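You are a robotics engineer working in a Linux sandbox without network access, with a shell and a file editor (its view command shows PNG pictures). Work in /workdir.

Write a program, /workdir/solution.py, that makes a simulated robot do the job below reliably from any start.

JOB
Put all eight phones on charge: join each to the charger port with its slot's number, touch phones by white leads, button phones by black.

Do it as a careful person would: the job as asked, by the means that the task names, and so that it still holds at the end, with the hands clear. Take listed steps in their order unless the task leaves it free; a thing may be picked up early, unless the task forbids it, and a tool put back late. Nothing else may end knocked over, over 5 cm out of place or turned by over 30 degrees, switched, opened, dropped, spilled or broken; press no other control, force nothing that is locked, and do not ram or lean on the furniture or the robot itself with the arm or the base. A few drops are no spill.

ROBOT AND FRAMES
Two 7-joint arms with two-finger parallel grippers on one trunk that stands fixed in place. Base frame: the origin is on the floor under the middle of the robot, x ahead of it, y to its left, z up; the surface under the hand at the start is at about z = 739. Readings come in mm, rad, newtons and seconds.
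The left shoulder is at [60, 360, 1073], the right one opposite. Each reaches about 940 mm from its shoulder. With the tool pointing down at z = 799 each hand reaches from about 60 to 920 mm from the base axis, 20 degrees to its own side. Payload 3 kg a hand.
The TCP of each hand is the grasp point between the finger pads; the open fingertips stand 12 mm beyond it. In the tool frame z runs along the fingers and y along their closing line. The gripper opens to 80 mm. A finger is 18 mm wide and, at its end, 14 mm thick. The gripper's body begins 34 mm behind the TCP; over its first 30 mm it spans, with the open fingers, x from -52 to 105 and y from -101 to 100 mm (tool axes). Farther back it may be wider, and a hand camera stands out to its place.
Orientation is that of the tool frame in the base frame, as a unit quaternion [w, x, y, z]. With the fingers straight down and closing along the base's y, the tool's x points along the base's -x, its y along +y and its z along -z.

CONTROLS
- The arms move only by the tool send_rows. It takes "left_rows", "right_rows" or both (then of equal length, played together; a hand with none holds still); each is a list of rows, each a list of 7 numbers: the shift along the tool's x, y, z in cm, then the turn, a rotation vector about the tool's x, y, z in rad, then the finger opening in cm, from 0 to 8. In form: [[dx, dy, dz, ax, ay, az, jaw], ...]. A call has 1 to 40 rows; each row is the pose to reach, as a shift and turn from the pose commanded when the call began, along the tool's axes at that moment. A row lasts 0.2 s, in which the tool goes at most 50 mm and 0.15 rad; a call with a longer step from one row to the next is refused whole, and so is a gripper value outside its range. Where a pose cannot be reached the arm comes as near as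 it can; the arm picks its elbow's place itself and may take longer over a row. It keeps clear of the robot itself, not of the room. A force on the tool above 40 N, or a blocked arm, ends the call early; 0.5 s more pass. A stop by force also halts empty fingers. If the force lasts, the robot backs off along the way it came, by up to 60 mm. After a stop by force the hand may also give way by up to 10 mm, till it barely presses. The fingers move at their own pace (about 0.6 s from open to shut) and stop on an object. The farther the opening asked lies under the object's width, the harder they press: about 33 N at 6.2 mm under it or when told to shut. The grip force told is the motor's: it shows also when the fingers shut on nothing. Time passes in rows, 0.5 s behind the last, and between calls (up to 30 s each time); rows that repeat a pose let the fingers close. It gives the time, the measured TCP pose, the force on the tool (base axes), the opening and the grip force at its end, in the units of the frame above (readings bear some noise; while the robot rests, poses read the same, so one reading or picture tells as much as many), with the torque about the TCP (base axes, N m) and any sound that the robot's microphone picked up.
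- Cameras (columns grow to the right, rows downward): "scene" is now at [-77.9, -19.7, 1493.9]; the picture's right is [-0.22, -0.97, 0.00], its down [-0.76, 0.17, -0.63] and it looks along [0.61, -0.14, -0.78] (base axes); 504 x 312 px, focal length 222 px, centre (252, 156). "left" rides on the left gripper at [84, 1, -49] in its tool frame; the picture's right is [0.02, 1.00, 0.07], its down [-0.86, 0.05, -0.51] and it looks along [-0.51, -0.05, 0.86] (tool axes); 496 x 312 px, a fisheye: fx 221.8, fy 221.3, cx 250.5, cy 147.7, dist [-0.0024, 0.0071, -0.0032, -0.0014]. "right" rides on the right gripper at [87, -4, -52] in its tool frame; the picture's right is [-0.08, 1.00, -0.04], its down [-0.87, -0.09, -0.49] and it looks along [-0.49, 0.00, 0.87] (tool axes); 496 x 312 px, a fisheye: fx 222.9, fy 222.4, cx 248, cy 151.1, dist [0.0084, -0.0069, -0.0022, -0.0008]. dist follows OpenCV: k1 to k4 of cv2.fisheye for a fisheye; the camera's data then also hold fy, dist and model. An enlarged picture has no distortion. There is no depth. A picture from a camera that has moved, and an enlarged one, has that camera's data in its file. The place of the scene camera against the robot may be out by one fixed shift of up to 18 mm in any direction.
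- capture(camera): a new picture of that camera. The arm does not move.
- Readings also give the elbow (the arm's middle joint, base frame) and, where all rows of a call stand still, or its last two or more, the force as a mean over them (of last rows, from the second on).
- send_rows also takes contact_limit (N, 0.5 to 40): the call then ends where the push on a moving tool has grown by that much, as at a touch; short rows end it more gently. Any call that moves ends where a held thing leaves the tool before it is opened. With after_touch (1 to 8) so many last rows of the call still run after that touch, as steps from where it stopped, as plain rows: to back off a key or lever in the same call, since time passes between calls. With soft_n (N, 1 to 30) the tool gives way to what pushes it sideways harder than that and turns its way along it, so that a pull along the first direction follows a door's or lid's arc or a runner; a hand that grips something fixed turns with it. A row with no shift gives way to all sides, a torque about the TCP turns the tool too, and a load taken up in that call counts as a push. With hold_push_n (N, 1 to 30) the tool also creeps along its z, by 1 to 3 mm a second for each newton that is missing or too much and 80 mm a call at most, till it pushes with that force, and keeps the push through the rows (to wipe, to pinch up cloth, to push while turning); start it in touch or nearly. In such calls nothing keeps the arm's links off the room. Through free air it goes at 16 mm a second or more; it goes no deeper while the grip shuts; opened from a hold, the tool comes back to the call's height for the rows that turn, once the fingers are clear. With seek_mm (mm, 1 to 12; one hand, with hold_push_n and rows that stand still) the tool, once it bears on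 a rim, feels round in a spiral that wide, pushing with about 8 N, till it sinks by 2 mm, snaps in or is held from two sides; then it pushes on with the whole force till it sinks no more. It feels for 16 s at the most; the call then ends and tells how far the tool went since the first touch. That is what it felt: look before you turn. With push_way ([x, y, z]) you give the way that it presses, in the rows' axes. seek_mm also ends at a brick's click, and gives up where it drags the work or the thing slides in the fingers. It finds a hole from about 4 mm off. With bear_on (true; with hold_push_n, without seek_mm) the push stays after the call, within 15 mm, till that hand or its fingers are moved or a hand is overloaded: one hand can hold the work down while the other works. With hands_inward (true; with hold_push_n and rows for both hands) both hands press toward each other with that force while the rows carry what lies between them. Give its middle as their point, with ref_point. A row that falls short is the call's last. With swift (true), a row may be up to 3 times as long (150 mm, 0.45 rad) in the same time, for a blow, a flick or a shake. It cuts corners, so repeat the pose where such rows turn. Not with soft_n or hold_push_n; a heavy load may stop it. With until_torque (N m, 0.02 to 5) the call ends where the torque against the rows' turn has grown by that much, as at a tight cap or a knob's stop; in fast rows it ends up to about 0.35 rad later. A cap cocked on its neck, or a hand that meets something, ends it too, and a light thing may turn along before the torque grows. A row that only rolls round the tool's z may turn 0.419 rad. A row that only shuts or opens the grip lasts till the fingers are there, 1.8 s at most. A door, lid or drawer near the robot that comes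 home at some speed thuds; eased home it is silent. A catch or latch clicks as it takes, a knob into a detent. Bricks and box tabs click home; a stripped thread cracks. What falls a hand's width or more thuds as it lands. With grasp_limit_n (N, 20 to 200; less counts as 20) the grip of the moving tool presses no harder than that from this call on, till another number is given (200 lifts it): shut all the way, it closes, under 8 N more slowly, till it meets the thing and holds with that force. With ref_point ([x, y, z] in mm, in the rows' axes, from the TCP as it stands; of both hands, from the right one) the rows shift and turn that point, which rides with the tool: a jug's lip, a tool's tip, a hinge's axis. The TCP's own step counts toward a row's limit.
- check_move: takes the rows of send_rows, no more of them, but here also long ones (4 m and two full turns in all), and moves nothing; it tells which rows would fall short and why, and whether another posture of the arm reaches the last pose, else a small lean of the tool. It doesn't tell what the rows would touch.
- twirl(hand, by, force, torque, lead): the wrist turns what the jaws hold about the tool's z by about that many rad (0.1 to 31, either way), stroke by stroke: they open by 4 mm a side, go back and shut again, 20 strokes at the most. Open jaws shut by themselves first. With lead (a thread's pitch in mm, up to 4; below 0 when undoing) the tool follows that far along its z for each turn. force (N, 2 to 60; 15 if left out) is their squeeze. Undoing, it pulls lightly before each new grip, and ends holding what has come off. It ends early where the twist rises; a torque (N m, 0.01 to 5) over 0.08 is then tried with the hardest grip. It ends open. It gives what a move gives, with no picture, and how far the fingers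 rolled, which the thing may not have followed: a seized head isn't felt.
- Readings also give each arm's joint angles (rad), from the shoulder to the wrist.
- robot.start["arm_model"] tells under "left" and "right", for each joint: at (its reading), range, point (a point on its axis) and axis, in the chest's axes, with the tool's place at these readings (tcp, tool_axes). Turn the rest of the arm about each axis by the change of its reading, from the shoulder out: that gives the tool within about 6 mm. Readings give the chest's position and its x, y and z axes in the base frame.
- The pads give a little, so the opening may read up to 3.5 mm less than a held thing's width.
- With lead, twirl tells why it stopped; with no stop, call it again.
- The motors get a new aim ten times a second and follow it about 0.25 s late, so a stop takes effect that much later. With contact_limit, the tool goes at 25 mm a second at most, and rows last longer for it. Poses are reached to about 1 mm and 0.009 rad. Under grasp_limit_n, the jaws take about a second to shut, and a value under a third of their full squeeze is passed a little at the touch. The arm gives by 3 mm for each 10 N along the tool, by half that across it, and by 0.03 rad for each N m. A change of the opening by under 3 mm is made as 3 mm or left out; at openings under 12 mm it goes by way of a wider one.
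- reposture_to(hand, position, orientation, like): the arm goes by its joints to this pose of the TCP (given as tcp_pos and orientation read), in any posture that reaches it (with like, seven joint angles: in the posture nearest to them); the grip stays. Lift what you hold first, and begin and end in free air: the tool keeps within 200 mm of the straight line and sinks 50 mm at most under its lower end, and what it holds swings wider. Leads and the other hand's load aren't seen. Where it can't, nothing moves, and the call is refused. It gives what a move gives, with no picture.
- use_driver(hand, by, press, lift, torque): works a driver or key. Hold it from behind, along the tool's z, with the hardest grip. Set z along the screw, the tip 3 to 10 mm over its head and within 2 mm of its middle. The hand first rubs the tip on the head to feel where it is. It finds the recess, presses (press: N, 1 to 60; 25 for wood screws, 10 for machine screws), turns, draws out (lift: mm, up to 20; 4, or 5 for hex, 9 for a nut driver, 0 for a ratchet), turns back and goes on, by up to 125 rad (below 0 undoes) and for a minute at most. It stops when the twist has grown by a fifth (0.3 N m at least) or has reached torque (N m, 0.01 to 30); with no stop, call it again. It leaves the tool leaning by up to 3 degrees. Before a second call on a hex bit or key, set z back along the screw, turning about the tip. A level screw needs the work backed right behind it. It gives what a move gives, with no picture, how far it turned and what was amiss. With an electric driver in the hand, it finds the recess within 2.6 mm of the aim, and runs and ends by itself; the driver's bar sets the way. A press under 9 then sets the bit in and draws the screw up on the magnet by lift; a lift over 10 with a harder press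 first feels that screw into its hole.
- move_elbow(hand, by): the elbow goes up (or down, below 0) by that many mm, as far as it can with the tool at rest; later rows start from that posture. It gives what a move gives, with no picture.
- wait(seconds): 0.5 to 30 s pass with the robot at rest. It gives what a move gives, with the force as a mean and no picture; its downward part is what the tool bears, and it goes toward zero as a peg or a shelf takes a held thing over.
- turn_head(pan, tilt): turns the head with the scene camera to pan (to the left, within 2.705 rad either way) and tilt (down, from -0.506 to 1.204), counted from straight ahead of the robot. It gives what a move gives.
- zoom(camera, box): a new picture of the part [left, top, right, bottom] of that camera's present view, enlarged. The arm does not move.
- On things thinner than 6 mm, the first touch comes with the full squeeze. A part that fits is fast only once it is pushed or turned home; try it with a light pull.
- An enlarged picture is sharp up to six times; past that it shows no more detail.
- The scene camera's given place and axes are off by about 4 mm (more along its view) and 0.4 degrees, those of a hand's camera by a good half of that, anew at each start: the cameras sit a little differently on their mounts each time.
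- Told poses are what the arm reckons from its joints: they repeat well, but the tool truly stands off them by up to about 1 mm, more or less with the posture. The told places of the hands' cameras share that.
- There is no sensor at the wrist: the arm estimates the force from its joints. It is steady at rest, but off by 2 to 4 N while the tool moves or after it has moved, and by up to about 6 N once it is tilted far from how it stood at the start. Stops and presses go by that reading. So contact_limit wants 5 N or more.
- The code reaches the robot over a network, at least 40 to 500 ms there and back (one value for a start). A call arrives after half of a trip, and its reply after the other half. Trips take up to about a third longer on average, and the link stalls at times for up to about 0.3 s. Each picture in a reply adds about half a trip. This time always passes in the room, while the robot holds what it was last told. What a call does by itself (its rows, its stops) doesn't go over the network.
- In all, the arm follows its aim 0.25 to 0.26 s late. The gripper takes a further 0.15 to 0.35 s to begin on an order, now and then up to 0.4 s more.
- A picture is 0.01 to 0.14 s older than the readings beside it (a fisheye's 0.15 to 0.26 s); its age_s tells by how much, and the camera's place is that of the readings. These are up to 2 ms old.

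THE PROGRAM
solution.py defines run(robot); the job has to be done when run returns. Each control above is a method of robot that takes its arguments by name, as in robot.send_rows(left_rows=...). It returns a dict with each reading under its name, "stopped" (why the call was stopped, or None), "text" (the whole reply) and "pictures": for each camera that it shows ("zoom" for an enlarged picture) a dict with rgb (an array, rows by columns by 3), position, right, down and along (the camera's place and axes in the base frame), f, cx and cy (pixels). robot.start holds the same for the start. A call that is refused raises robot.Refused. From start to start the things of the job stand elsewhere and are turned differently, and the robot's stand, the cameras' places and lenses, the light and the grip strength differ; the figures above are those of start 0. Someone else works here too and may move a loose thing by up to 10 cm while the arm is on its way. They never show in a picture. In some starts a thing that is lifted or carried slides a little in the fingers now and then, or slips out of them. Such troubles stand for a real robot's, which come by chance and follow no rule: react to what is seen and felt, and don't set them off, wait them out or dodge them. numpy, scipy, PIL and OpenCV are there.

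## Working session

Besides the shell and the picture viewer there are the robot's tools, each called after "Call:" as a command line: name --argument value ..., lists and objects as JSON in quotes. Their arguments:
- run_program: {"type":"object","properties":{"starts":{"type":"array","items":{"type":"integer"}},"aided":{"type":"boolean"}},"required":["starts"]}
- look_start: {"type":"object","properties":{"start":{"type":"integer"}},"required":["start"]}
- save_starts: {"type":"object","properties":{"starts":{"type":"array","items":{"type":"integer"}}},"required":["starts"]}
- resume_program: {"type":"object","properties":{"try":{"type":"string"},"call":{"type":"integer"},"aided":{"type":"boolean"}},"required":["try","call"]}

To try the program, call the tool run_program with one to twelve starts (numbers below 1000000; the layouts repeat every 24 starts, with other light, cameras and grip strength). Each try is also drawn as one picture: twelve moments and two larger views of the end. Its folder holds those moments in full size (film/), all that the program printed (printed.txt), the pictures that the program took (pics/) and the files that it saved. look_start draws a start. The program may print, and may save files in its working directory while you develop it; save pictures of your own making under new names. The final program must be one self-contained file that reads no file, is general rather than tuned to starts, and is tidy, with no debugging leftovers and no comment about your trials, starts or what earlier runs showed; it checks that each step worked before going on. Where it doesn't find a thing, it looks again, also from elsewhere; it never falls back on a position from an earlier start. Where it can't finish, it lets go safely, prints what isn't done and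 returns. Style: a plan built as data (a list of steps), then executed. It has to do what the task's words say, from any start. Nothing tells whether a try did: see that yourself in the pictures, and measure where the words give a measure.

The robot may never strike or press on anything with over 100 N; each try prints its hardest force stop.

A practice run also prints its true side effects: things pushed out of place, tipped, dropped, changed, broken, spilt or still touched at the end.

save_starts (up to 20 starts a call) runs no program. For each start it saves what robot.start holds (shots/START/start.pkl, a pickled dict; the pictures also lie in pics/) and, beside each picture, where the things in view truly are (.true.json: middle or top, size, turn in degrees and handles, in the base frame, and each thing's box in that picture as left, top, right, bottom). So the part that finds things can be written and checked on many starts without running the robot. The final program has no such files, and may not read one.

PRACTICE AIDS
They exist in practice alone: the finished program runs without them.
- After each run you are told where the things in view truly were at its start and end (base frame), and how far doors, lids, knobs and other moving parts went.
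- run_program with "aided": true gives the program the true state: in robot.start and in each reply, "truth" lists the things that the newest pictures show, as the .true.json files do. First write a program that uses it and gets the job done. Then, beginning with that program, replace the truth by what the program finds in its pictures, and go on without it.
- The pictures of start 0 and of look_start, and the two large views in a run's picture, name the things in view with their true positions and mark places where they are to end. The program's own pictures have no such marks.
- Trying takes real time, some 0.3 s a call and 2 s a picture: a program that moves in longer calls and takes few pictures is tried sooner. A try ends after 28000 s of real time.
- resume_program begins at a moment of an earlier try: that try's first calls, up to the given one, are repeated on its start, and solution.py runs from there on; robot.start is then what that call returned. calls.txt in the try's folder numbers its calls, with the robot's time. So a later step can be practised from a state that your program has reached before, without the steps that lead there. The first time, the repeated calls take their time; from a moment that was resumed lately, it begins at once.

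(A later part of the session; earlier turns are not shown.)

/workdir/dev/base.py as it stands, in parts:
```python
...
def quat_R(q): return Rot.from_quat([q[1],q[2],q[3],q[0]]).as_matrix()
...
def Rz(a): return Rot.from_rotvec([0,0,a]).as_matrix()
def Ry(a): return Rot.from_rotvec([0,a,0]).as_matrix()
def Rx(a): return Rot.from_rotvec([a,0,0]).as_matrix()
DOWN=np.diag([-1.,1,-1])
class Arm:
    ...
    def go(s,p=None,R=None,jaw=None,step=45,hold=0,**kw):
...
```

View /workdir/runs/003_start0/film.png

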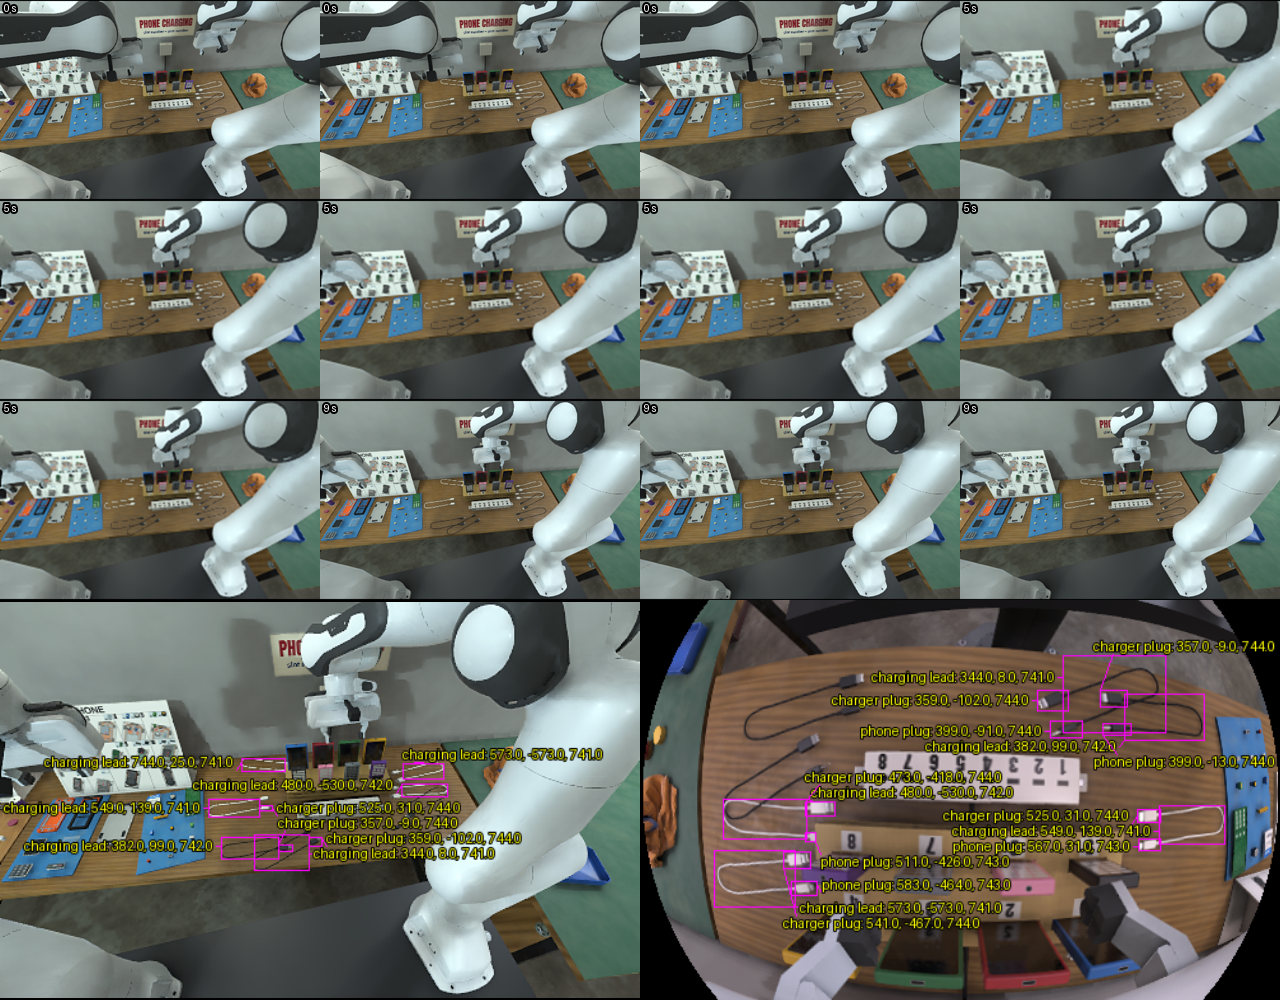

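```bash
cd /workdir; cat > dev/mont.py <<'EOF'
import sys,cv2,numpy as np
def mont(files,out,cols=3,size=660,label=True):
    ims=[]
    for f in files:
        im=cv2.imread(f) if isinstance(f,str) else f
        s=size/max(im.shape[:2]); im=cv2.resize(im,None,fx=s,fy=s,interpolation=cv2.INTER_CUBIC if s>1 else cv2.INTER_AREA)
        if label and isinstance(f,str): cv2.putText(im,f.split('/')[-1][:-4],(4,16),0,.55,(0,255,255),1)
        ims.append(im)
    H=max(i.shape[0] for i in ims);W=max(i.shape[1] for i in ims)
    rows=(len(ims)+cols-1)//cols
    o=np.zeros((rows*H,cols*W,3),np.uint8)
    for k,i in enumerate(ims): o[k//cols*H:k//cols*H+i.shape[0],k%cols*W:k%cols*W+i.shape[1]]=i
    cv2.imwrite(out,o)
if __name__=='__main__':
    mont(sys.argv[3:],'/workdir/pics/a.png',int(sys.argv[1]),int(sys.argv[2]))
EOF
python3 dev/mont.py 3 660 runs/003_start0/pics/0{02,04,05,09,10,11}*.png; tail -1 runs/003_start0/printed.txt | tr '{' '\n'
```

```text
[
'name': 'charging lead', 'centre': [549.0, 139.0, 741.0], 'corners': [[539.0, 214.0, 741.0], [525.0, 51.0, 744.0], [567.0, 49.0, 743.0], [569.0, 213.0, 741.0]], 'top_z': 744.0}, 
'name': 'charger plug', 'centre': [525.0, 31.0, 744.0], 'size': [16.0, 9.0, 41.0], 'yaw': 178.0, 'tilt': 90, 'foot_top_z': [739.0, 748.0]}, 
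'name': 'phone plug', 'centre': [567.0, 31.0, 743.0], 'size': [12.0, 8.0, 38.0], 'yaw': 178.0, 'tilt': 90, 'foot_top_z': [739.0, 747.0]}, 
'name': 'charging lead', 'centre': [744.0, 25.0, 741.0], 'corners': [[690.0, -49.0, 744.0], [729.0, -66.0, 743.0], [790.0, 86.0, 741.0], [762.0, 98.0, 741.0]], 'top_z': 744.0}, 
'name': 'charging lead', 'centre': [480.0, -530.0, 742.0], 'corners': [[472.0, -438.0, 744.0], [453.0, -600.0, 744.0], [482.0, -605.0, 743.0], [509.0, -444.0, 743.0]], 'top_z': 744.0}, 
'name': 'charger plug', 'centre': [473.0, -418.0, 744.0], 'size': [16.0, 9.0, 41.0], 'yaw': -2.0, 'tilt': 90, 'foot_top_z': [739.0, 748.0]}, 
'name': 'phone plug', 'centre': [511.0, -426.0, 743.0], 'size': [12.0, 8.0, 38.0], 'yaw': -5.0, 'tilt': 90, 'foot_top_z': [739.0, 747.0]}, 
'name': 'charging lead', 'centre': [573.0, -573.0, 741.0], 'corners': [[543.0, -486.0, 744.0], [563.0, -648.0, 741.0], [592.0, -645.0, 741.0], [585.0, -482.0, 743.0]], 'top_z': 744.0}, 
'name': 'charger plug', 'centre': [541.0, -467.0, 744.0], 'size': [16.0, 9.0, 41.0], 'yaw': 6.0, 'tilt': 90, 'foot_top_z': [739.0, 748.0]}, 
'name': 'phone plug', 'centre': [583.0, -464.0, 743.0], 'size': [12.0, 8.0, 38.0], 'yaw': 6.0, 'tilt': 90, 'foot_top_z': [739.0, 747.0]}, 
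'name': 'charging lead', 'centre': [382.0, 99.0, 742.0], 'corners': [[373.0, 173.0, 741.0], [357.0, 10.0, 744.0], [400.0, 9.0, 744.0], [403.0, 172.0, 741.0]], 'top_z': 745.0}, 
'name': 'charger plug', 'centre': [357.0, -9.0, 744.0], 'size': [16.0, 9.0, 41.0], 'yaw': 178.0, 'tilt': 88, 'foot_top_z': [739.0, 749.0]}, 
'name': 'phone plug', 'centre': [399.0, -13.0, 744.0], 'size': [10.0, 10.0, 46.0], 'yaw': 178.0, 'tilt': 90, 'foot_top_z': [739.0, 749.0]}, 
'name': 'charging lead', 'centre': [344.0, 8.0, 741.0], 'corners': [[307.0, 74.0, 741.0], [353.0, -84.0, 744.0], [392.0, -70.0, 744.0], [336.0, 84.0, 741.0]], 'top_z': 744.0}, 
'name': 'charger plug', 'centre': [359.0, -102.0, 744.0], 'size': [16.0, 9.0, 41.0], 'yaw': -161.0, 'tilt': 90, 'foot_top_z': [739.0, 748.0]}, 
'name': 'phone plug', 'centre': [399.0, -91.0, 744.0], 'size': [10.0, 10.0, 46.0], 'yaw': -161.0, 'tilt': 90, 'foot_top_z': [739.0, 749.0]}]
```

View /workdir/pics/a.png

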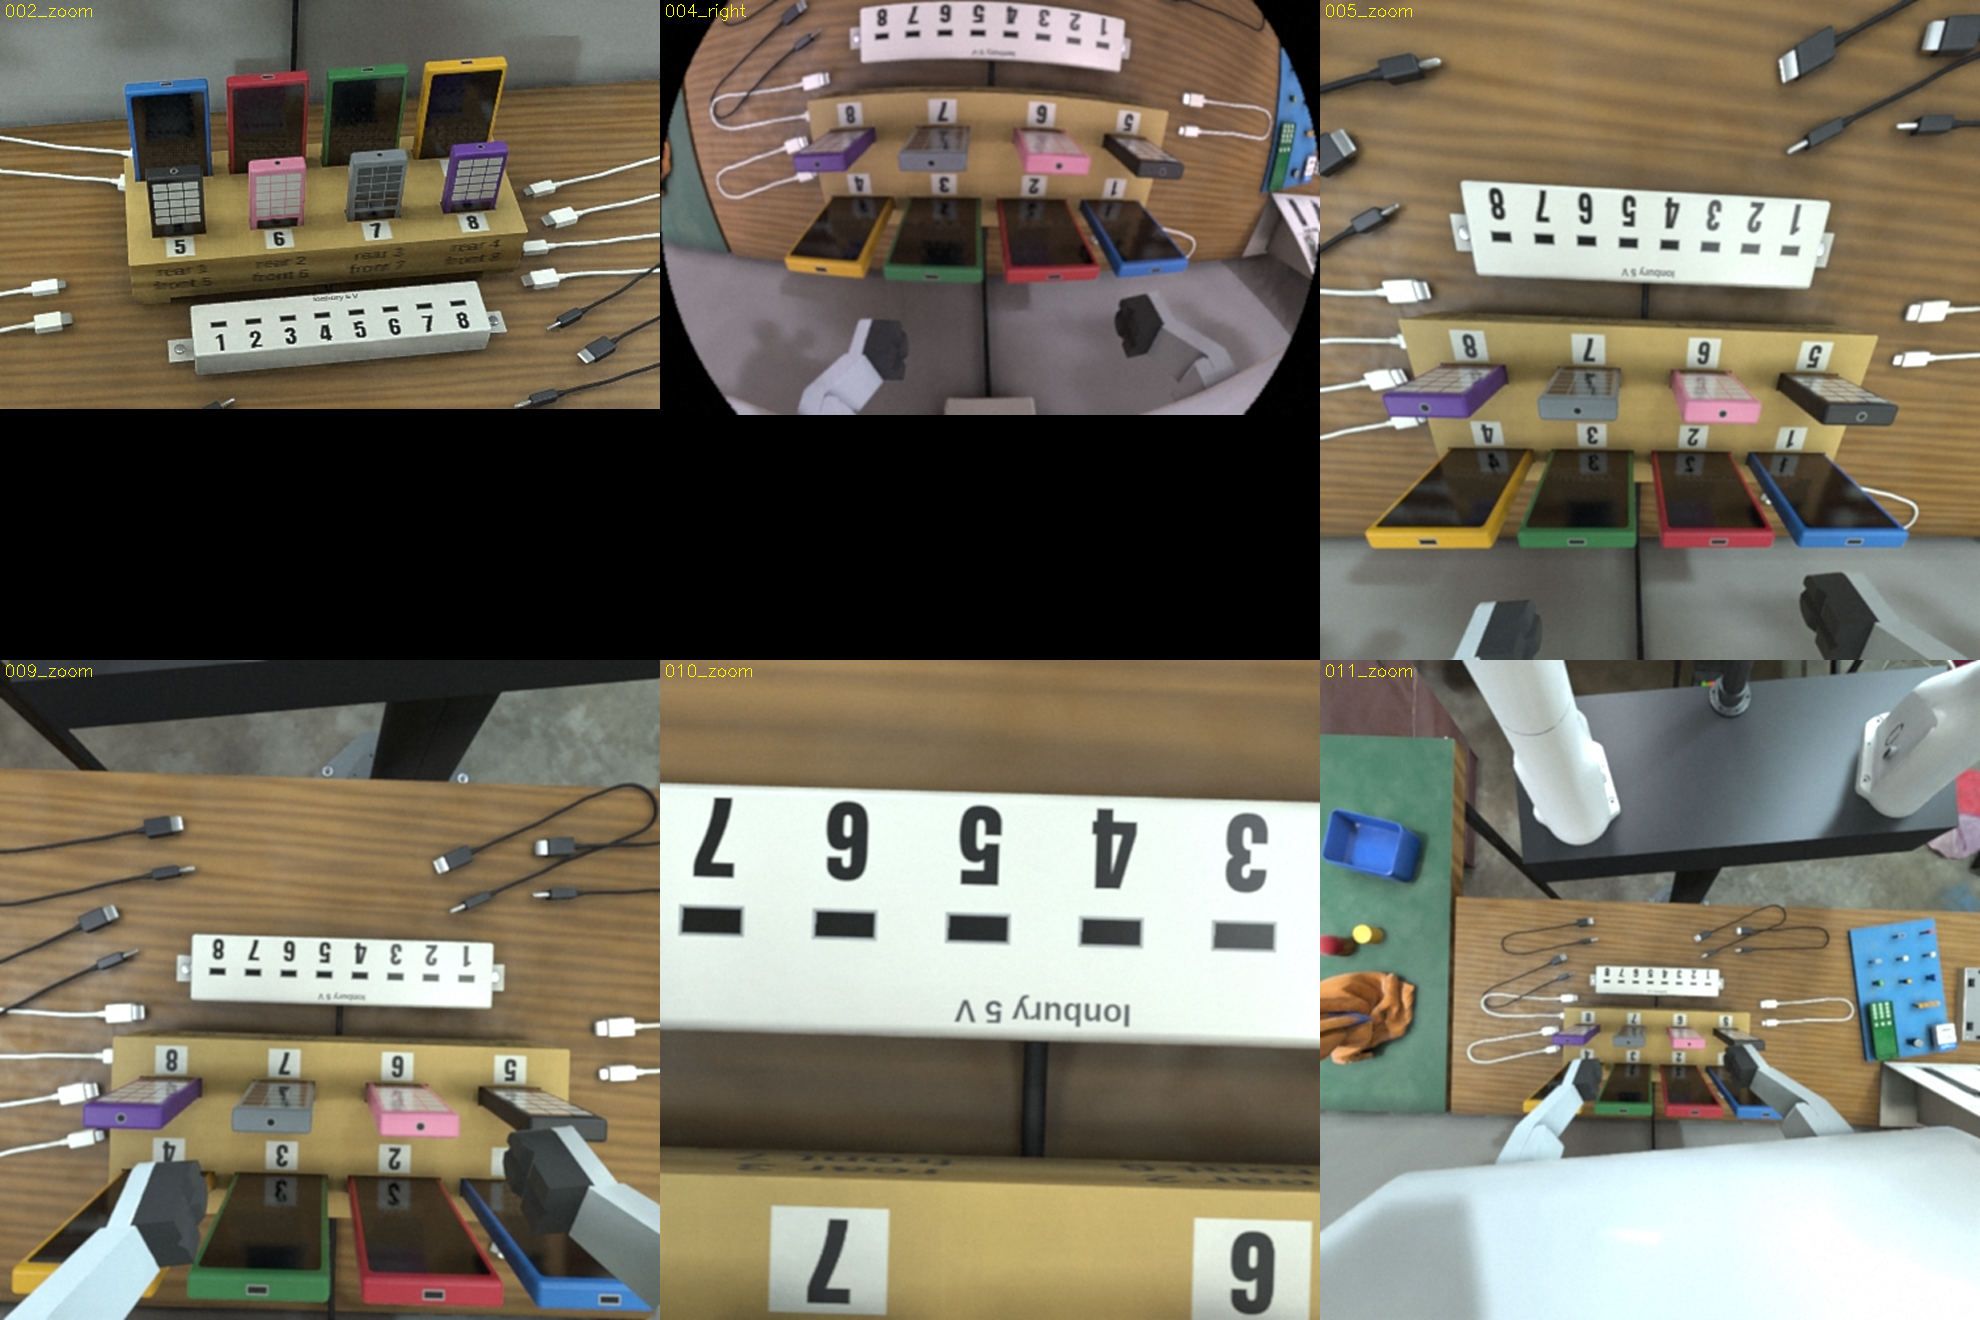

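```bash
cd /workdir; cat >> dev/base.py <<'EOF'
def cam_of(pic): return np.array(pic['position'],float), np.column_stack([pic['right'],pic['down'],pic['along']])
def mount(robot,name):
    st=robot.start; p=np.array(st[name+'_tcp_pos']); R=quat_R(st[name+'_orientation']); c,C=cam_of(st['pictures'][name])
    return R.T@(c-p), R.T@C
def fish_px(pic,v):
    r=np.hypot(v[0],v[1]); th=np.arctan2(r,v[2]); k=pic['dist']
    td=th*(1+k[0]*th**2+k[1]*th**4+k[2]*th**6+k[3]*th**8); s=td/max(r,1e-9)
    return np.array([pic['cx']+pic['f']*v[0]*s,pic['cy']+pic['fy']*v[1]*s])
def zoom_at(arm,pt,half_mm):
    m,M=mount(arm.r,arm.n); c=arm.p+arm.R@m; C=arm.R@M
    v=C.T@(np.array(pt,float)-c); pic=arm.r.start['pictures'][arm.n]; u=fish_px(pic,v)
    h=222*np.arctan(half_mm/np.linalg.norm(v))
    box=[max(0,u[0]-h),max(0,u[1]-h),min(496,u[0]+h),min(312,u[1]+h)]
    return arm.r.zoom(camera=arm.n,box=[int(round(b)) for b in box])['pictures']['zoom']
def cam_to(arm,c,R):
    m,M=mount(arm.r,arm.n); return arm.go(np.array(c,float)-R@m,R,hold=1)
def scene_zoom(robot,pt,half_mm):
    pic=robot.start['pictures']['scene']; c,C=cam_of(pic); v=C.T@(np.array(pt,float)-c)
    u=np.array([pic['cx'],pic['cy']])+pic['f']*v[:2]/v[2]; h=pic['f']*half_mm/v[2]
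    return robot.zoom(camera='scene',box=[int(u[0]-h*1.6),int(u[1]-h),int(u[0]+h*1.6),int(u[1]+h)])['pictures']['zoom']
EOF
cat dev/base.py - > solution.py <<'EOF'
def run(robot):
    L,R=Arm(robot,'left'),Arm(robot,'right')
    o=L.go([350,350,1150])
    V=Ry(0.5)@DOWN
    cam_to(R,[400,-100,920],V)
    zoom_at(R,[359,-102,744],32); zoom_at(R,[399,-91,744],32)
    cam_to(R,[400,-200,900],V)
    zoom_at(R,[359,-102,744],32); zoom_at(R,[399,-91,744],32)
    zoom_at(R,[460,-200,769],32); zoom_at(R,[460,-230,769],140)
    cam_to(R,[430,-420,920],V)
    zoom_at(R,[473,-418,744],32); zoom_at(R,[511,-426,744],32);zoom_at(R,[460,-300,769],70)
    cam_to(R,[430,-420,1050],V)
    cam_to(R,[540,-330,1020],V)
    zoom_at(R,[600,-330,860],100);zoom_at(R,[565,-275,850],30);zoom_at(R,[635,-275,880],30)
    cam_to(R,[540,-200,1020],V)
    zoom_at(R,[600,-230,860],200);zoom_at(R,[565,-275,850],30);zoom_at(R,[635,-275,880],30)
    R.go([450,-100,1000],DOWN,jaw=16)
    o=cam_to(L,[450,250,1040],Rx(-np.pi/2)@V); print(o['text'])
    zoom_at(L,[430,-100,1060],130)
    zoom_at(L,[450,-100,1010],40)
    R.go([450,-100,1000],Rz(np.pi/2)@DOWN,jaw=16)
    zoom_at(L,[450,-100,1060],130)
    zoom_at(L,[450,-100,1010],40)
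EOF
```

```text
(no output)
```

Call:
run_program --starts '[0]' --aided true

```text
start 0: the program ran to its end; ended at 32 s after 29 calls; force stops 1, the hardest at 87 N; side effects: none; picture: runs/004_start0/film.png
truly, at the start (base frame, mm): charging lead middle [549.0, 139.0, 741.0]; charger plug middle [525.0, 31.0, 744.0], turned 178.0 degrees; phone plug middle [567.0, 31.0, 743.0], turned 178.0 degrees; charging lead middle [744.0, 25.0, 741.0]; charging lead middle [480.0, -530.0, 742.0]; charger plug middle [473.0, -418.0, 744.0], turned -2.0 degrees; phone plug middle [511.0, -426.0, 743.0], turned -5.0 degrees; charging lead middle [573.0, -573.0, 741.0]; charger plug middle [541.0, -467.0, 744.0], turned 6.0 degrees; phone plug middle [583.0, -464.0, 743.0], turned 6.0 degrees; charging lead middle [382.0, 99.0, 742.0]; charger plug middle [357.0, -9.0, 744.0], turned 178.0 degrees; phone plug middle [399.0, -13.0, 744.0], turned 178.0 degrees; charging lead middle [344.0, 8.0, 741.0]; charger plug middle [359.0, -102.0, 744.0], turned -161.0 degrees; phone plug middle [399.0, -91.0, 744.0], turned -161.0 degrees
truly, at the end (base frame, mm): charging lead middle [549.0, 139.0, 741.0]; charger plug middle [525.0, 31.0, 744.0], turned 178.0 degrees; phone plug middle [567.0, 31.0, 743.0], turned 178.0 degrees; charging lead middle [744.0, 25.0, 741.0]; charging lead middle [480.0, -530.0, 742.0]; charger plug middle [473.0, -418.0, 744.0], turned -2.0 degrees; charging lead middle [573.0, -573.0, 741.0]; charger plug middle [541.0, -467.0, 744.0], turned 6.0 degrees; charging lead middle [382.0, 99.0, 742.0]; charger plug middle [357.0, -9.0, 744.0], turned 178.0 degrees; phone plug middle [399.0, -13.0, 744.0], turned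 178.0 degrees; charging lead middle [344.0, 8.0, 741.0]; charger plug middle [359.0, -102.0, 744.0], turned -161.0 degrees; phone plug middle [399.0, -91.0, 744.0], turned -161.0 degrees; charging lead middle [337.0, -476.0, 741.0]; charger plug middle [307.0, -369.0, 744.0], turned 5.0 degrees
clock: 26.5
left_tcp_pos: [499.3, 166.7, 1041.3]
left_orientation: [-0.175, 0.173, 0.686, -0.685]
left_contact_force: [-0.8, -1.3, -2.3]
left_ft_torque: [-0.06, 0.54, 0.13]
left_grip_width: 80.1
left_finger_force: 0.1
left_joint angles: [2.042, -0.703, -1.948, 2.162, 0.78, 1.464, -0.674]
left_elbow: [231.9, 528.1, 1294.0]
right_tcp_pos: [451.9, -99.7, 1000.2]
right_orientation: [-0.004, 0.003, 1.0, 0.001]
right_contact_force: [0.9, -0.9, 0.9]
right_ft_torque: [0.16, 0.11, 0.33]
right_grip_width: 16.3
right_finger_force: 0.0
right_joint angles: [0.243, -0.141, 0.34, 2.419, 0.068, 0.864, 0.539]
right_elbow: [85.1, -325.9, 1397.0]
left joints allow a turn about the tool's z of: [3.665, -2.793]
chest position: [-0.1, -0.2, 1073.2]
chest axes: [[1.0, -0.0002, 0.0], [0.0002, 1.0, 0.0], [0.0, 0.0, 1.0]]
head pan, tilt: [-0.225, 0.888]
stops so far: 1, the hardest at 87 N
```

```bash
cd /workdir; d=$(ls -d runs/* | tail -1); ls $d/pics/*zoom.png | wc -l; python3 dev/mont.py 4 496 $(ls $d/pics/*zoom.png | head -15)
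```

```text
19
```

View /workdir/pics/a.png

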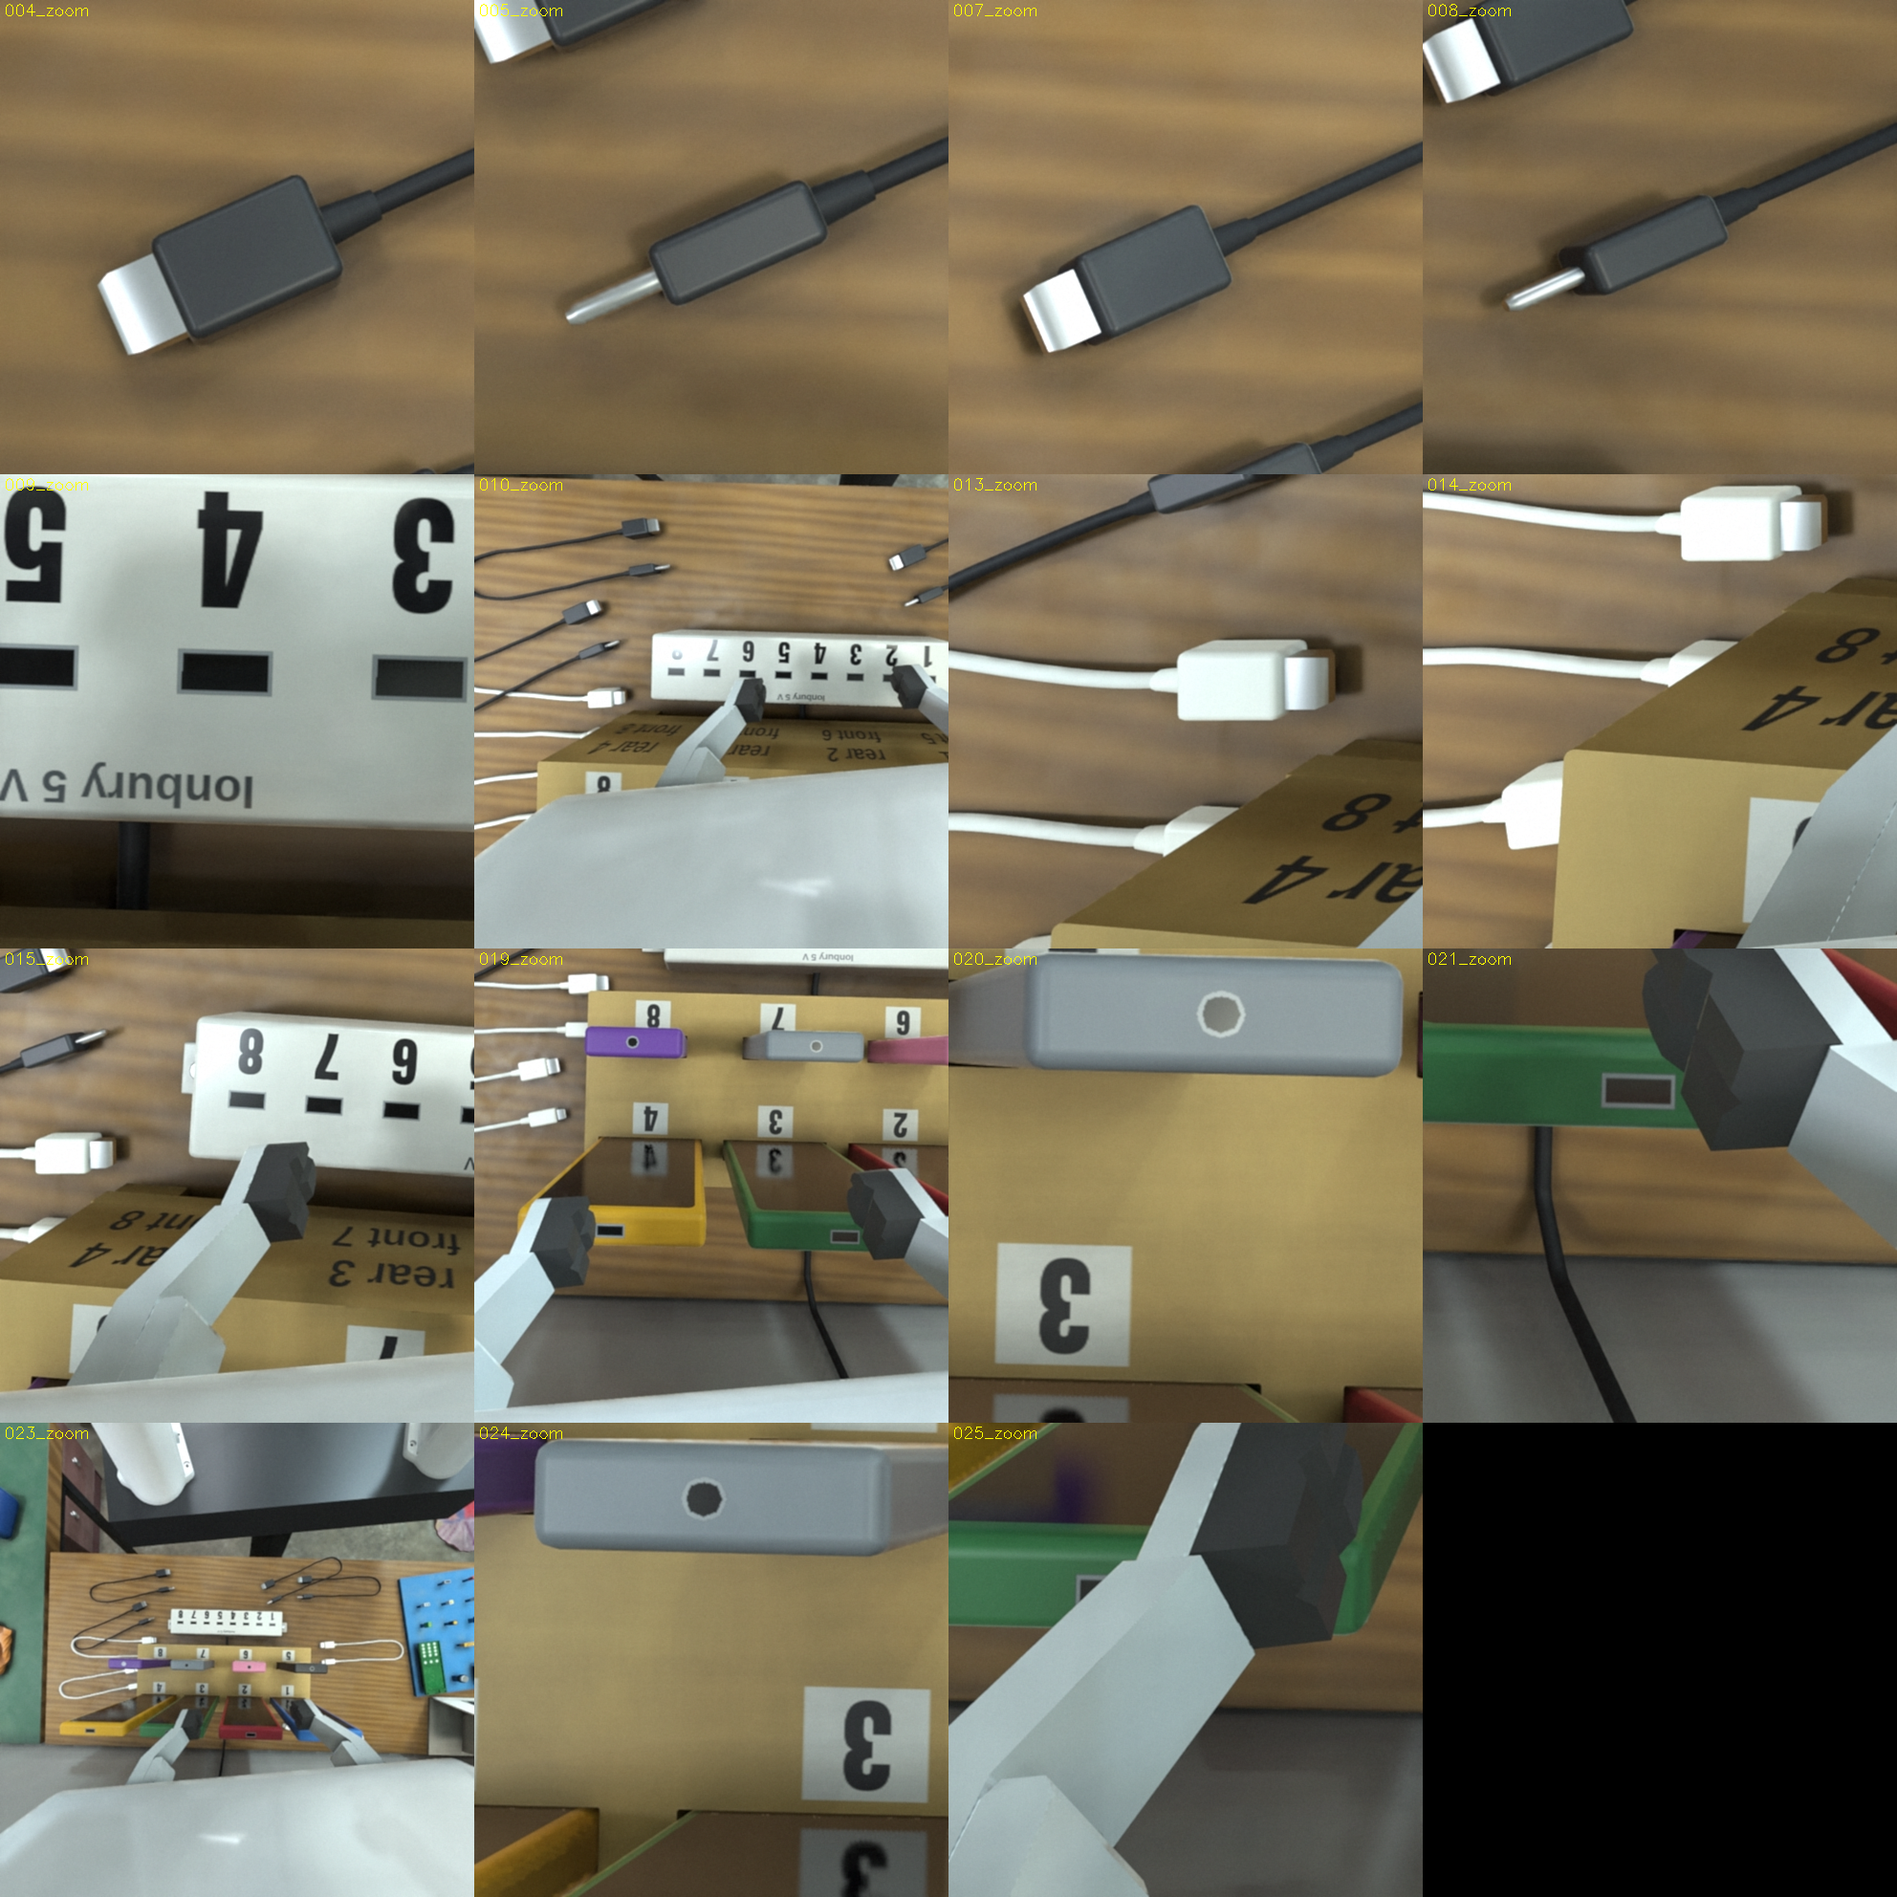

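```bash
cd /workdir; d=$(ls -d runs/* | tail -1); cat $d/calls.txt | tr '\n' ';'; python3 dev/mont.py 2 700 $(ls $d/pics/*zoom.png | tail -4); for f in $(ls $d/pics/*zoom.json | tail -4); do cat $f; echo; done
```

```text
1 2.1 s send_rows;2 5.1 s send_rows;3 5.5 s zoom;4 6.0 s zoom;5 7.8 s send_rows;6 8.1 s zoom;7 8.6 s zoom;8 9.0 s zoom;9 9.5 s zoom;10 11.0 s send_rows;11 11.3 s zoom;12 11.8 s zoom;13 12.2 s zoom;14 14.6 s send_rows;15 16.6 s send_rows;16 16.9 s zoom;17 17.3 s zoom;18 17.8 s zoom;19 19.8 s send_rows;20 20.1 s zoom;21 20.6 s zoom;22 21.1 s zoom;23 23.1 s send_rows;24 26.5 s send_rows;25 26.9 s zoom;26 27.3 s zoom;27 30.7 s send_rows;28 31.1 s zoom;29 31.5 s zoom;{"position": [449.7, 249.6, 1040.2], "right": [-0.0531, -0.0455, -0.9976], "down": [0.9978, 0.0384, -0.0549], "along": [0.0408, -0.9983, 0.0434], "f": 617.7, "cx": 253.0, "cy": 317.6, "age_s": 0.156}
{"position": [449.7, 249.6, 1040.3], "right": [-0.0529, -0.0451, -0.9976], "down": [0.9978, 0.0386, -0.0547], "along": [0.041, -0.9983, 0.043], "f": 1850.3, "cx": -4.4, "cy": 305.4, "age_s": 0.179}
{"position": [449.6, 249.6, 1040.3], "right": [-0.0529, -0.0451, -0.9976], "down": [0.9978, 0.0386, -0.0547], "along": [0.0409, -0.9983, 0.043], "f": 629.4, "cx": 256.4, "cy": 276.0, "age_s": 0.187}
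{"position": [449.6, 249.5, 1040.3], "right": [-0.0529, -0.0451, -0.9976], "down": [0.9978, 0.0386, -0.0547], "along": [0.0409, -0.9983, 0.043], "f": 1850.3, "cx": -4.4, "cy": 305.4, "age_s": 0.167}
```

View /workdir/pics/a.png

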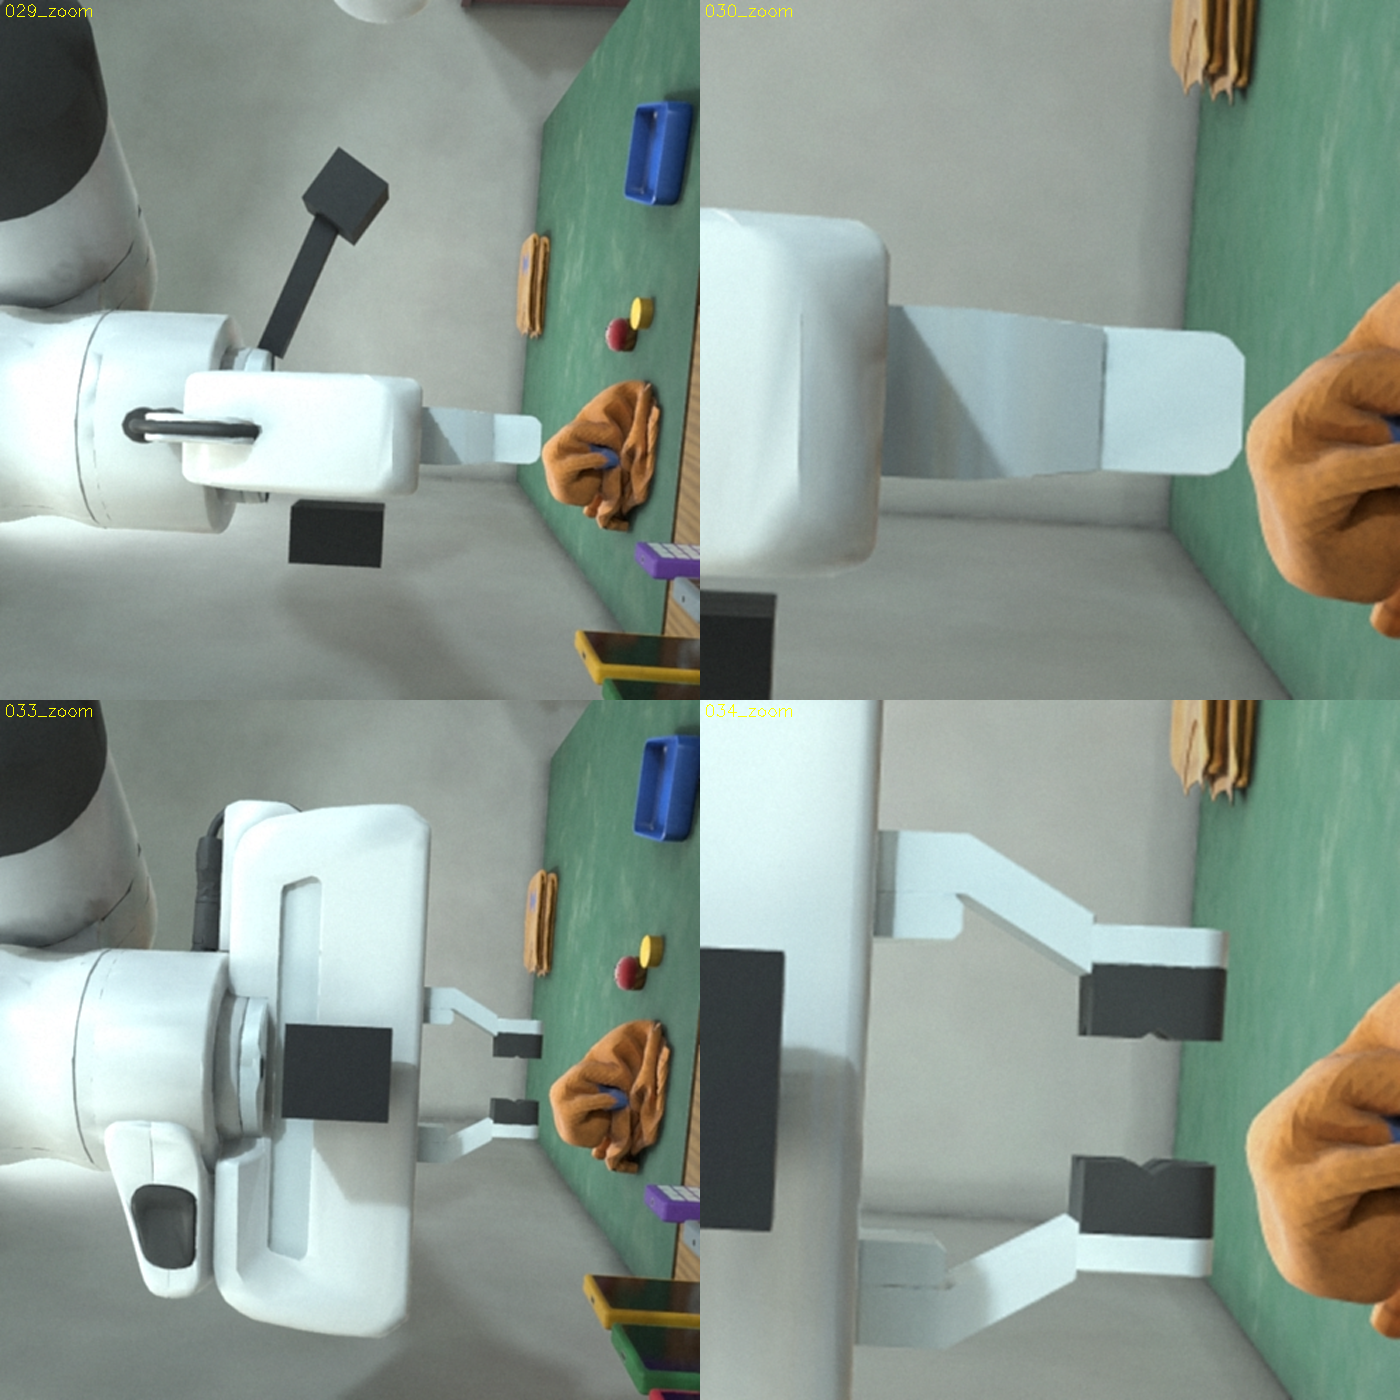

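```bash
cd /workdir; cat > dev/tri.py <<'EOF'
import json,numpy as np,cv2
def load(f):
    d=json.load(open(f+'.json')); d={k:(np.array(v) if isinstance(v,list) else v) for k,v in d.items()}; d['rgb']=cv2.imread(f+'.png')[:,:,::-1].copy(); return d
def ray(p,u,v):
    d=p['right']*(u-p['cx'])/p['f']+p['down']*(v-p['cy'])/p['f']+p['along']; return p['position'],d/np.linalg.norm(d)
def tri(*rs):
    A=sum(np.eye(3)-np.outer(d,d) for o,d in rs); b=sum((np.eye(3)-np.outer(d,d))@o for o,d in rs); return np.linalg.solve(A,b)
def onz(r,z): o,d=r; return o+d*(z-o[2])/d[2]
EOF
python3 - <<'EOF'
import sys; sys.path.insert(0,'dev')
from tri import *
np.set_printoptions(precision=1,suppress=True)
D='runs/004_start0/pics/'
s=496/483
def R(n,x,y): return ray(load(D+n+'_zoom'),(x%483)*s,(y%483)*s)
D3='runs/003_start0/pics/'
def Q(n,x,y):
    p=load(D3+n+'_zoom'); k=p['rgb'].shape[1]/660
    return ray(p,(x%660)*k,(y%660)*k)
print('sock7',tri(R('020',1243,1033),R('024',716,1526),Q('009',271,1122)))
print('sock3',tri(R('021',1668,1111),Q('009',257,1290),Q('005',1577,541)))
for n,x,y,x2,y2 in [('8',121,1118,1425,407),('6',392,1126,1723,413),('2',433,1295,1718,541),('1',609,1300,1855,541)]:
    print('sock',n,tri(Q('009',x,y),Q('005',x2,y2)))
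print('port4',tri(R('009',229,686),Q('010',1111,932),Q('002',322,315)))
print('port8',tri(R('015',251,1121),Q('009',218,972),Q('002',458,302)))
print('rack front right top',tri(R('019',599,1010),Q('009',113,1036),Q('002',526,233)))
print('rack front left top',tri(Q('009',569,1050),Q('002',129,265)))
print('rack back left top',tri(Q('002',124,160),Q('005',1840,480)))
for n,x,y in [('8',1425,407),('7',1577,411),('6',1723,413),('5',1861,416)]: print(n,onz(Q('005',x,y),895))
for n,x,y in [('4',1427,541),('3',1577,541),('2',1718,541),('1',1855,541)]: print(n,onz(Q('005',x,y),930))
for x,y in [(193,935),(492,943),(490,1007),(192,1000),(218,972),(467,979),(177,970),(505,978)]: print('strip',onz(Q('009',x,y),769))
EOF
python3 - <<'EOF'
import json
for i in range(8):
    seen=set()
    print('start',i)
    for c in ['scene','left','right']:
        for t in json.load(open(f'/workdir/shots/{i}/pics/000_{c}.true.json'))['things']:
            k=(t['name'],tuple(t['centre']))
            if k in seen or 'lead' in t['name']: continue
            seen.add(k); print('  ',t['name'][:2],t['centre'],t.get('size')[0],t.get('yaw'),t.get('tilt'),end=';')
    print()
EOF
```

```text
sock7 [ 543.5 -270.7  865.6]
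sock3 [ 615.5 -279.   899.5]
sock 8 [ 535.  -358.9  863.5]
sock 6 [ 503.5 -217.7  988.3]
sock 2 [ 627.4 -191.4  898.2]
sock 1 [ 634.7 -105.   901.5]
port4 [ 460.1 -201.5  767.4]
port8 [ 446.6 -320.5  768.2]
rack front right top [ 491.9 -398.9  791.2]
rack front left top [532.6 -46.2 792.6]
rack back left top [651.4 -59.7 808. ]
8 [ 524.7 -337.9  895. ]
7 [ 533.6 -265.   895. ]
6 [ 541.6 -191.2  895. ]
5 [ 550.1 -117.9  895. ]
4 [ 578.9 -340.   930. ]
3 [ 587.2 -269.7  930. ]
2 [ 595.4 -200.3  930. ]
1 [ 603.8 -129.4  930. ]
strip [ 414.9 -337.7  769. ]
strip [442.8 -88.2 769. ]
strip [496.3 -94.2 769. ]
strip [ 469.1 -343.4  769. ]
strip [ 447.5 -319.6  769. ]
strip [ 471.2 -111.6  769. ]
strip [ 443.  -353.7  769. ]
strip [473.1 -79.6 769. ]
start 0
   ch [525.0, 31.0, 744.0] 16.0 178.0 90;   ph [567.0, 31.0, 743.0] 12.0 178.0 90;   ch [473.0, -418.0, 744.0] 16.0 -2.0 90;   ph [511.0, -426.0, 743.0] 12.0 -5.0 90;   ch [541.0, -467.0, 744.0] 16.0 6.0 90;   ph [583.0, -464.0, 743.0] 12.0 6.0 90;   ch [357.0, -9.0, 744.0] 16.0 178.0 88;   ph [399.0, -13.0, 744.0] 10.0 178.0 90;   ch [359.0, -102.0, 744.0] 16.0 -161.0 90;   ph [399.0, -91.0, 744.0] 10.0 -161.0 90;
start 1
   ch [474.0, -92.0, 752.0] 16.0 -158.0 90;   ph [513.0, -51.0, 752.0] 12.0 -161.0 90;   ph [700.0, -80.0, 752.0] 12.0 -149.0 90;   ch [498.0, -508.0, 752.0] 16.0 4.0 90;   ph [540.0, -506.0, 752.0] 12.0 4.0 90;   ch [644.0, -501.0, 752.0] 16.0 7.0 90;   ph [686.0, -497.0, 752.0] 12.0 7.0 90;   ch [293.0, -136.0, 752.0] 16.0 175.0 90;   ph [335.0, -142.0, 753.0] 10.0 175.0 90;   ch [387.0, -63.0, 752.0] 16.0 172.0 90;
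start 2
   ch [460.0, 262.0, 747.0] 16.0 171.0 90;   ph [501.0, 257.0, 747.0] 12.0 171.0 90;   ch [572.0, 273.0, 747.0] 16.0 166.0 90;   ph [613.0, 265.0, 747.0] 12.0 166.0 90;   ch [520.0, -210.0, 747.0] 16.0 -6.0 90;   ph [562.0, -216.0, 747.0] 12.0 -6.0 90;   ch [707.0, -66.0, 747.0] 16.0 33.0 90;   ph [743.0, -44.0, 747.0] 12.0 33.0 90;   ch [299.0, 198.0, 747.0] 16.0 -175.0 90;   ph [341.0, 199.0, 748.0] 10.0 -175.0 90;
start 3
   ch [548.0, 110.0, 742.0] 16.0 -179.0 90;   ph [590.0, 112.0, 742.0] 12.0 -179.0 90;   ch [633.0, 169.0, 742.0] 16.0 154.0 90;   ph [672.0, 152.0, 742.0] 12.0 154.0 90;   ch [533.0, -343.0, 742.0] 16.0 2.0 90;   ph [569.0, -333.0, 742.0] 12.0 0.0 90;   ch [708.0, -295.0, 742.0] 16.0 14.0 90;   ph [749.0, -286.0, 742.0] 12.0 14.0 90;   ch [399.0, 56.0, 742.0] 16.0 -172.0 90;   ph [441.0, 59.0, 742.0] 10.0 -172.0 90;
start 4
   ch [603.0, 113.0, 754.0] 16.0 -175.0 90;   ph [645.0, 117.0, 753.0] 12.0 -175.0 90;   ch [737.0, 79.0, 754.0] 16.0 -166.0 90;   ph [778.0, 90.0, 753.0] 12.0 -166.0 90;   ch [543.0, -365.0, 754.0] 16.0 -13.0 90;   ph [584.0, -376.0, 753.0] 12.0 -13.0 90;   ch [414.0, 75.0, 754.0] 16.0 -178.0 90;   ph [457.0, 74.0, 754.0] 10.0 -178.0 90;   ch [522.0, 47.0, 754.0] 16.0 -177.0 90;   ph [564.0, 47.0, 754.0] 10.0 -177.0 90;
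start 5
   ch [473.0, 67.0, 744.0] 16.0 173.0 90;   ph [515.0, 63.0, 744.0] 12.0 173.0 90;   ph [697.0, -64.0, 744.0] 12.0 152.0 90;   ch [437.0, -431.0, 744.0] 16.0 -9.0 90;   ph [478.0, -439.0, 744.0] 12.0 -9.0 90;   ch [592.0, -392.0, 744.0] 16.0 4.0 90;   ph [634.0, -391.0, 744.0] 12.0 4.0 90;   ch [327.0, 17.0, 744.0] 16.0 174.0 90;   ph [368.0, 10.0, 745.0] 10.0 174.0 90;   ch [425.0, 124.0, 744.0] 16.0 -163.0 90;
start 6
   ch [516.0, 163.0, 753.0] 16.0 171.0 90;   ph [558.0, 158.0, 752.0] 12.0 171.0 90;   ph [729.0, 35.0, 752.0] 12.0 -174.0 90;   ch [495.0, -321.0, 753.0] 16.0 5.0 90;   ph [537.0, -319.0, 752.0] 12.0 5.0 90;   ch [696.0, -329.0, 753.0] 16.0 0.0 90;   ph [738.0, -330.0, 752.0] 12.0 0.0 90;   ch [385.0, 91.0, 753.0] 16.0 172.0 90;   ph [427.0, 82.0, 753.0] 10.0 172.0 90;   ch [435.0, 186.0, 753.0] 16.0 170.0 90;
start 7
   ch [507.0, 137.0, 739.0] 16.0 170.0 90;   ph [548.0, 131.0, 738.0] 12.0 170.0 90;   ch [634.0, 124.0, 739.0] 16.0 -178.0 90;   ph [676.0, 126.0, 738.0] 12.0 -178.0 90;   ch [454.0, -309.0, 739.0] 16.0 -4.0 90;   ph [496.0, -314.0, 738.0] 12.0 -4.0 90;   ch [523.0, -398.0, 739.0] 16.0 4.0 90;   ph [565.0, -396.0, 738.0] 12.0 4.0 90;   ch [353.0, 198.0, 739.0] 16.0 168.0 90;   ph [394.0, 187.0, 739.0] 10.0 168.0 90;
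```

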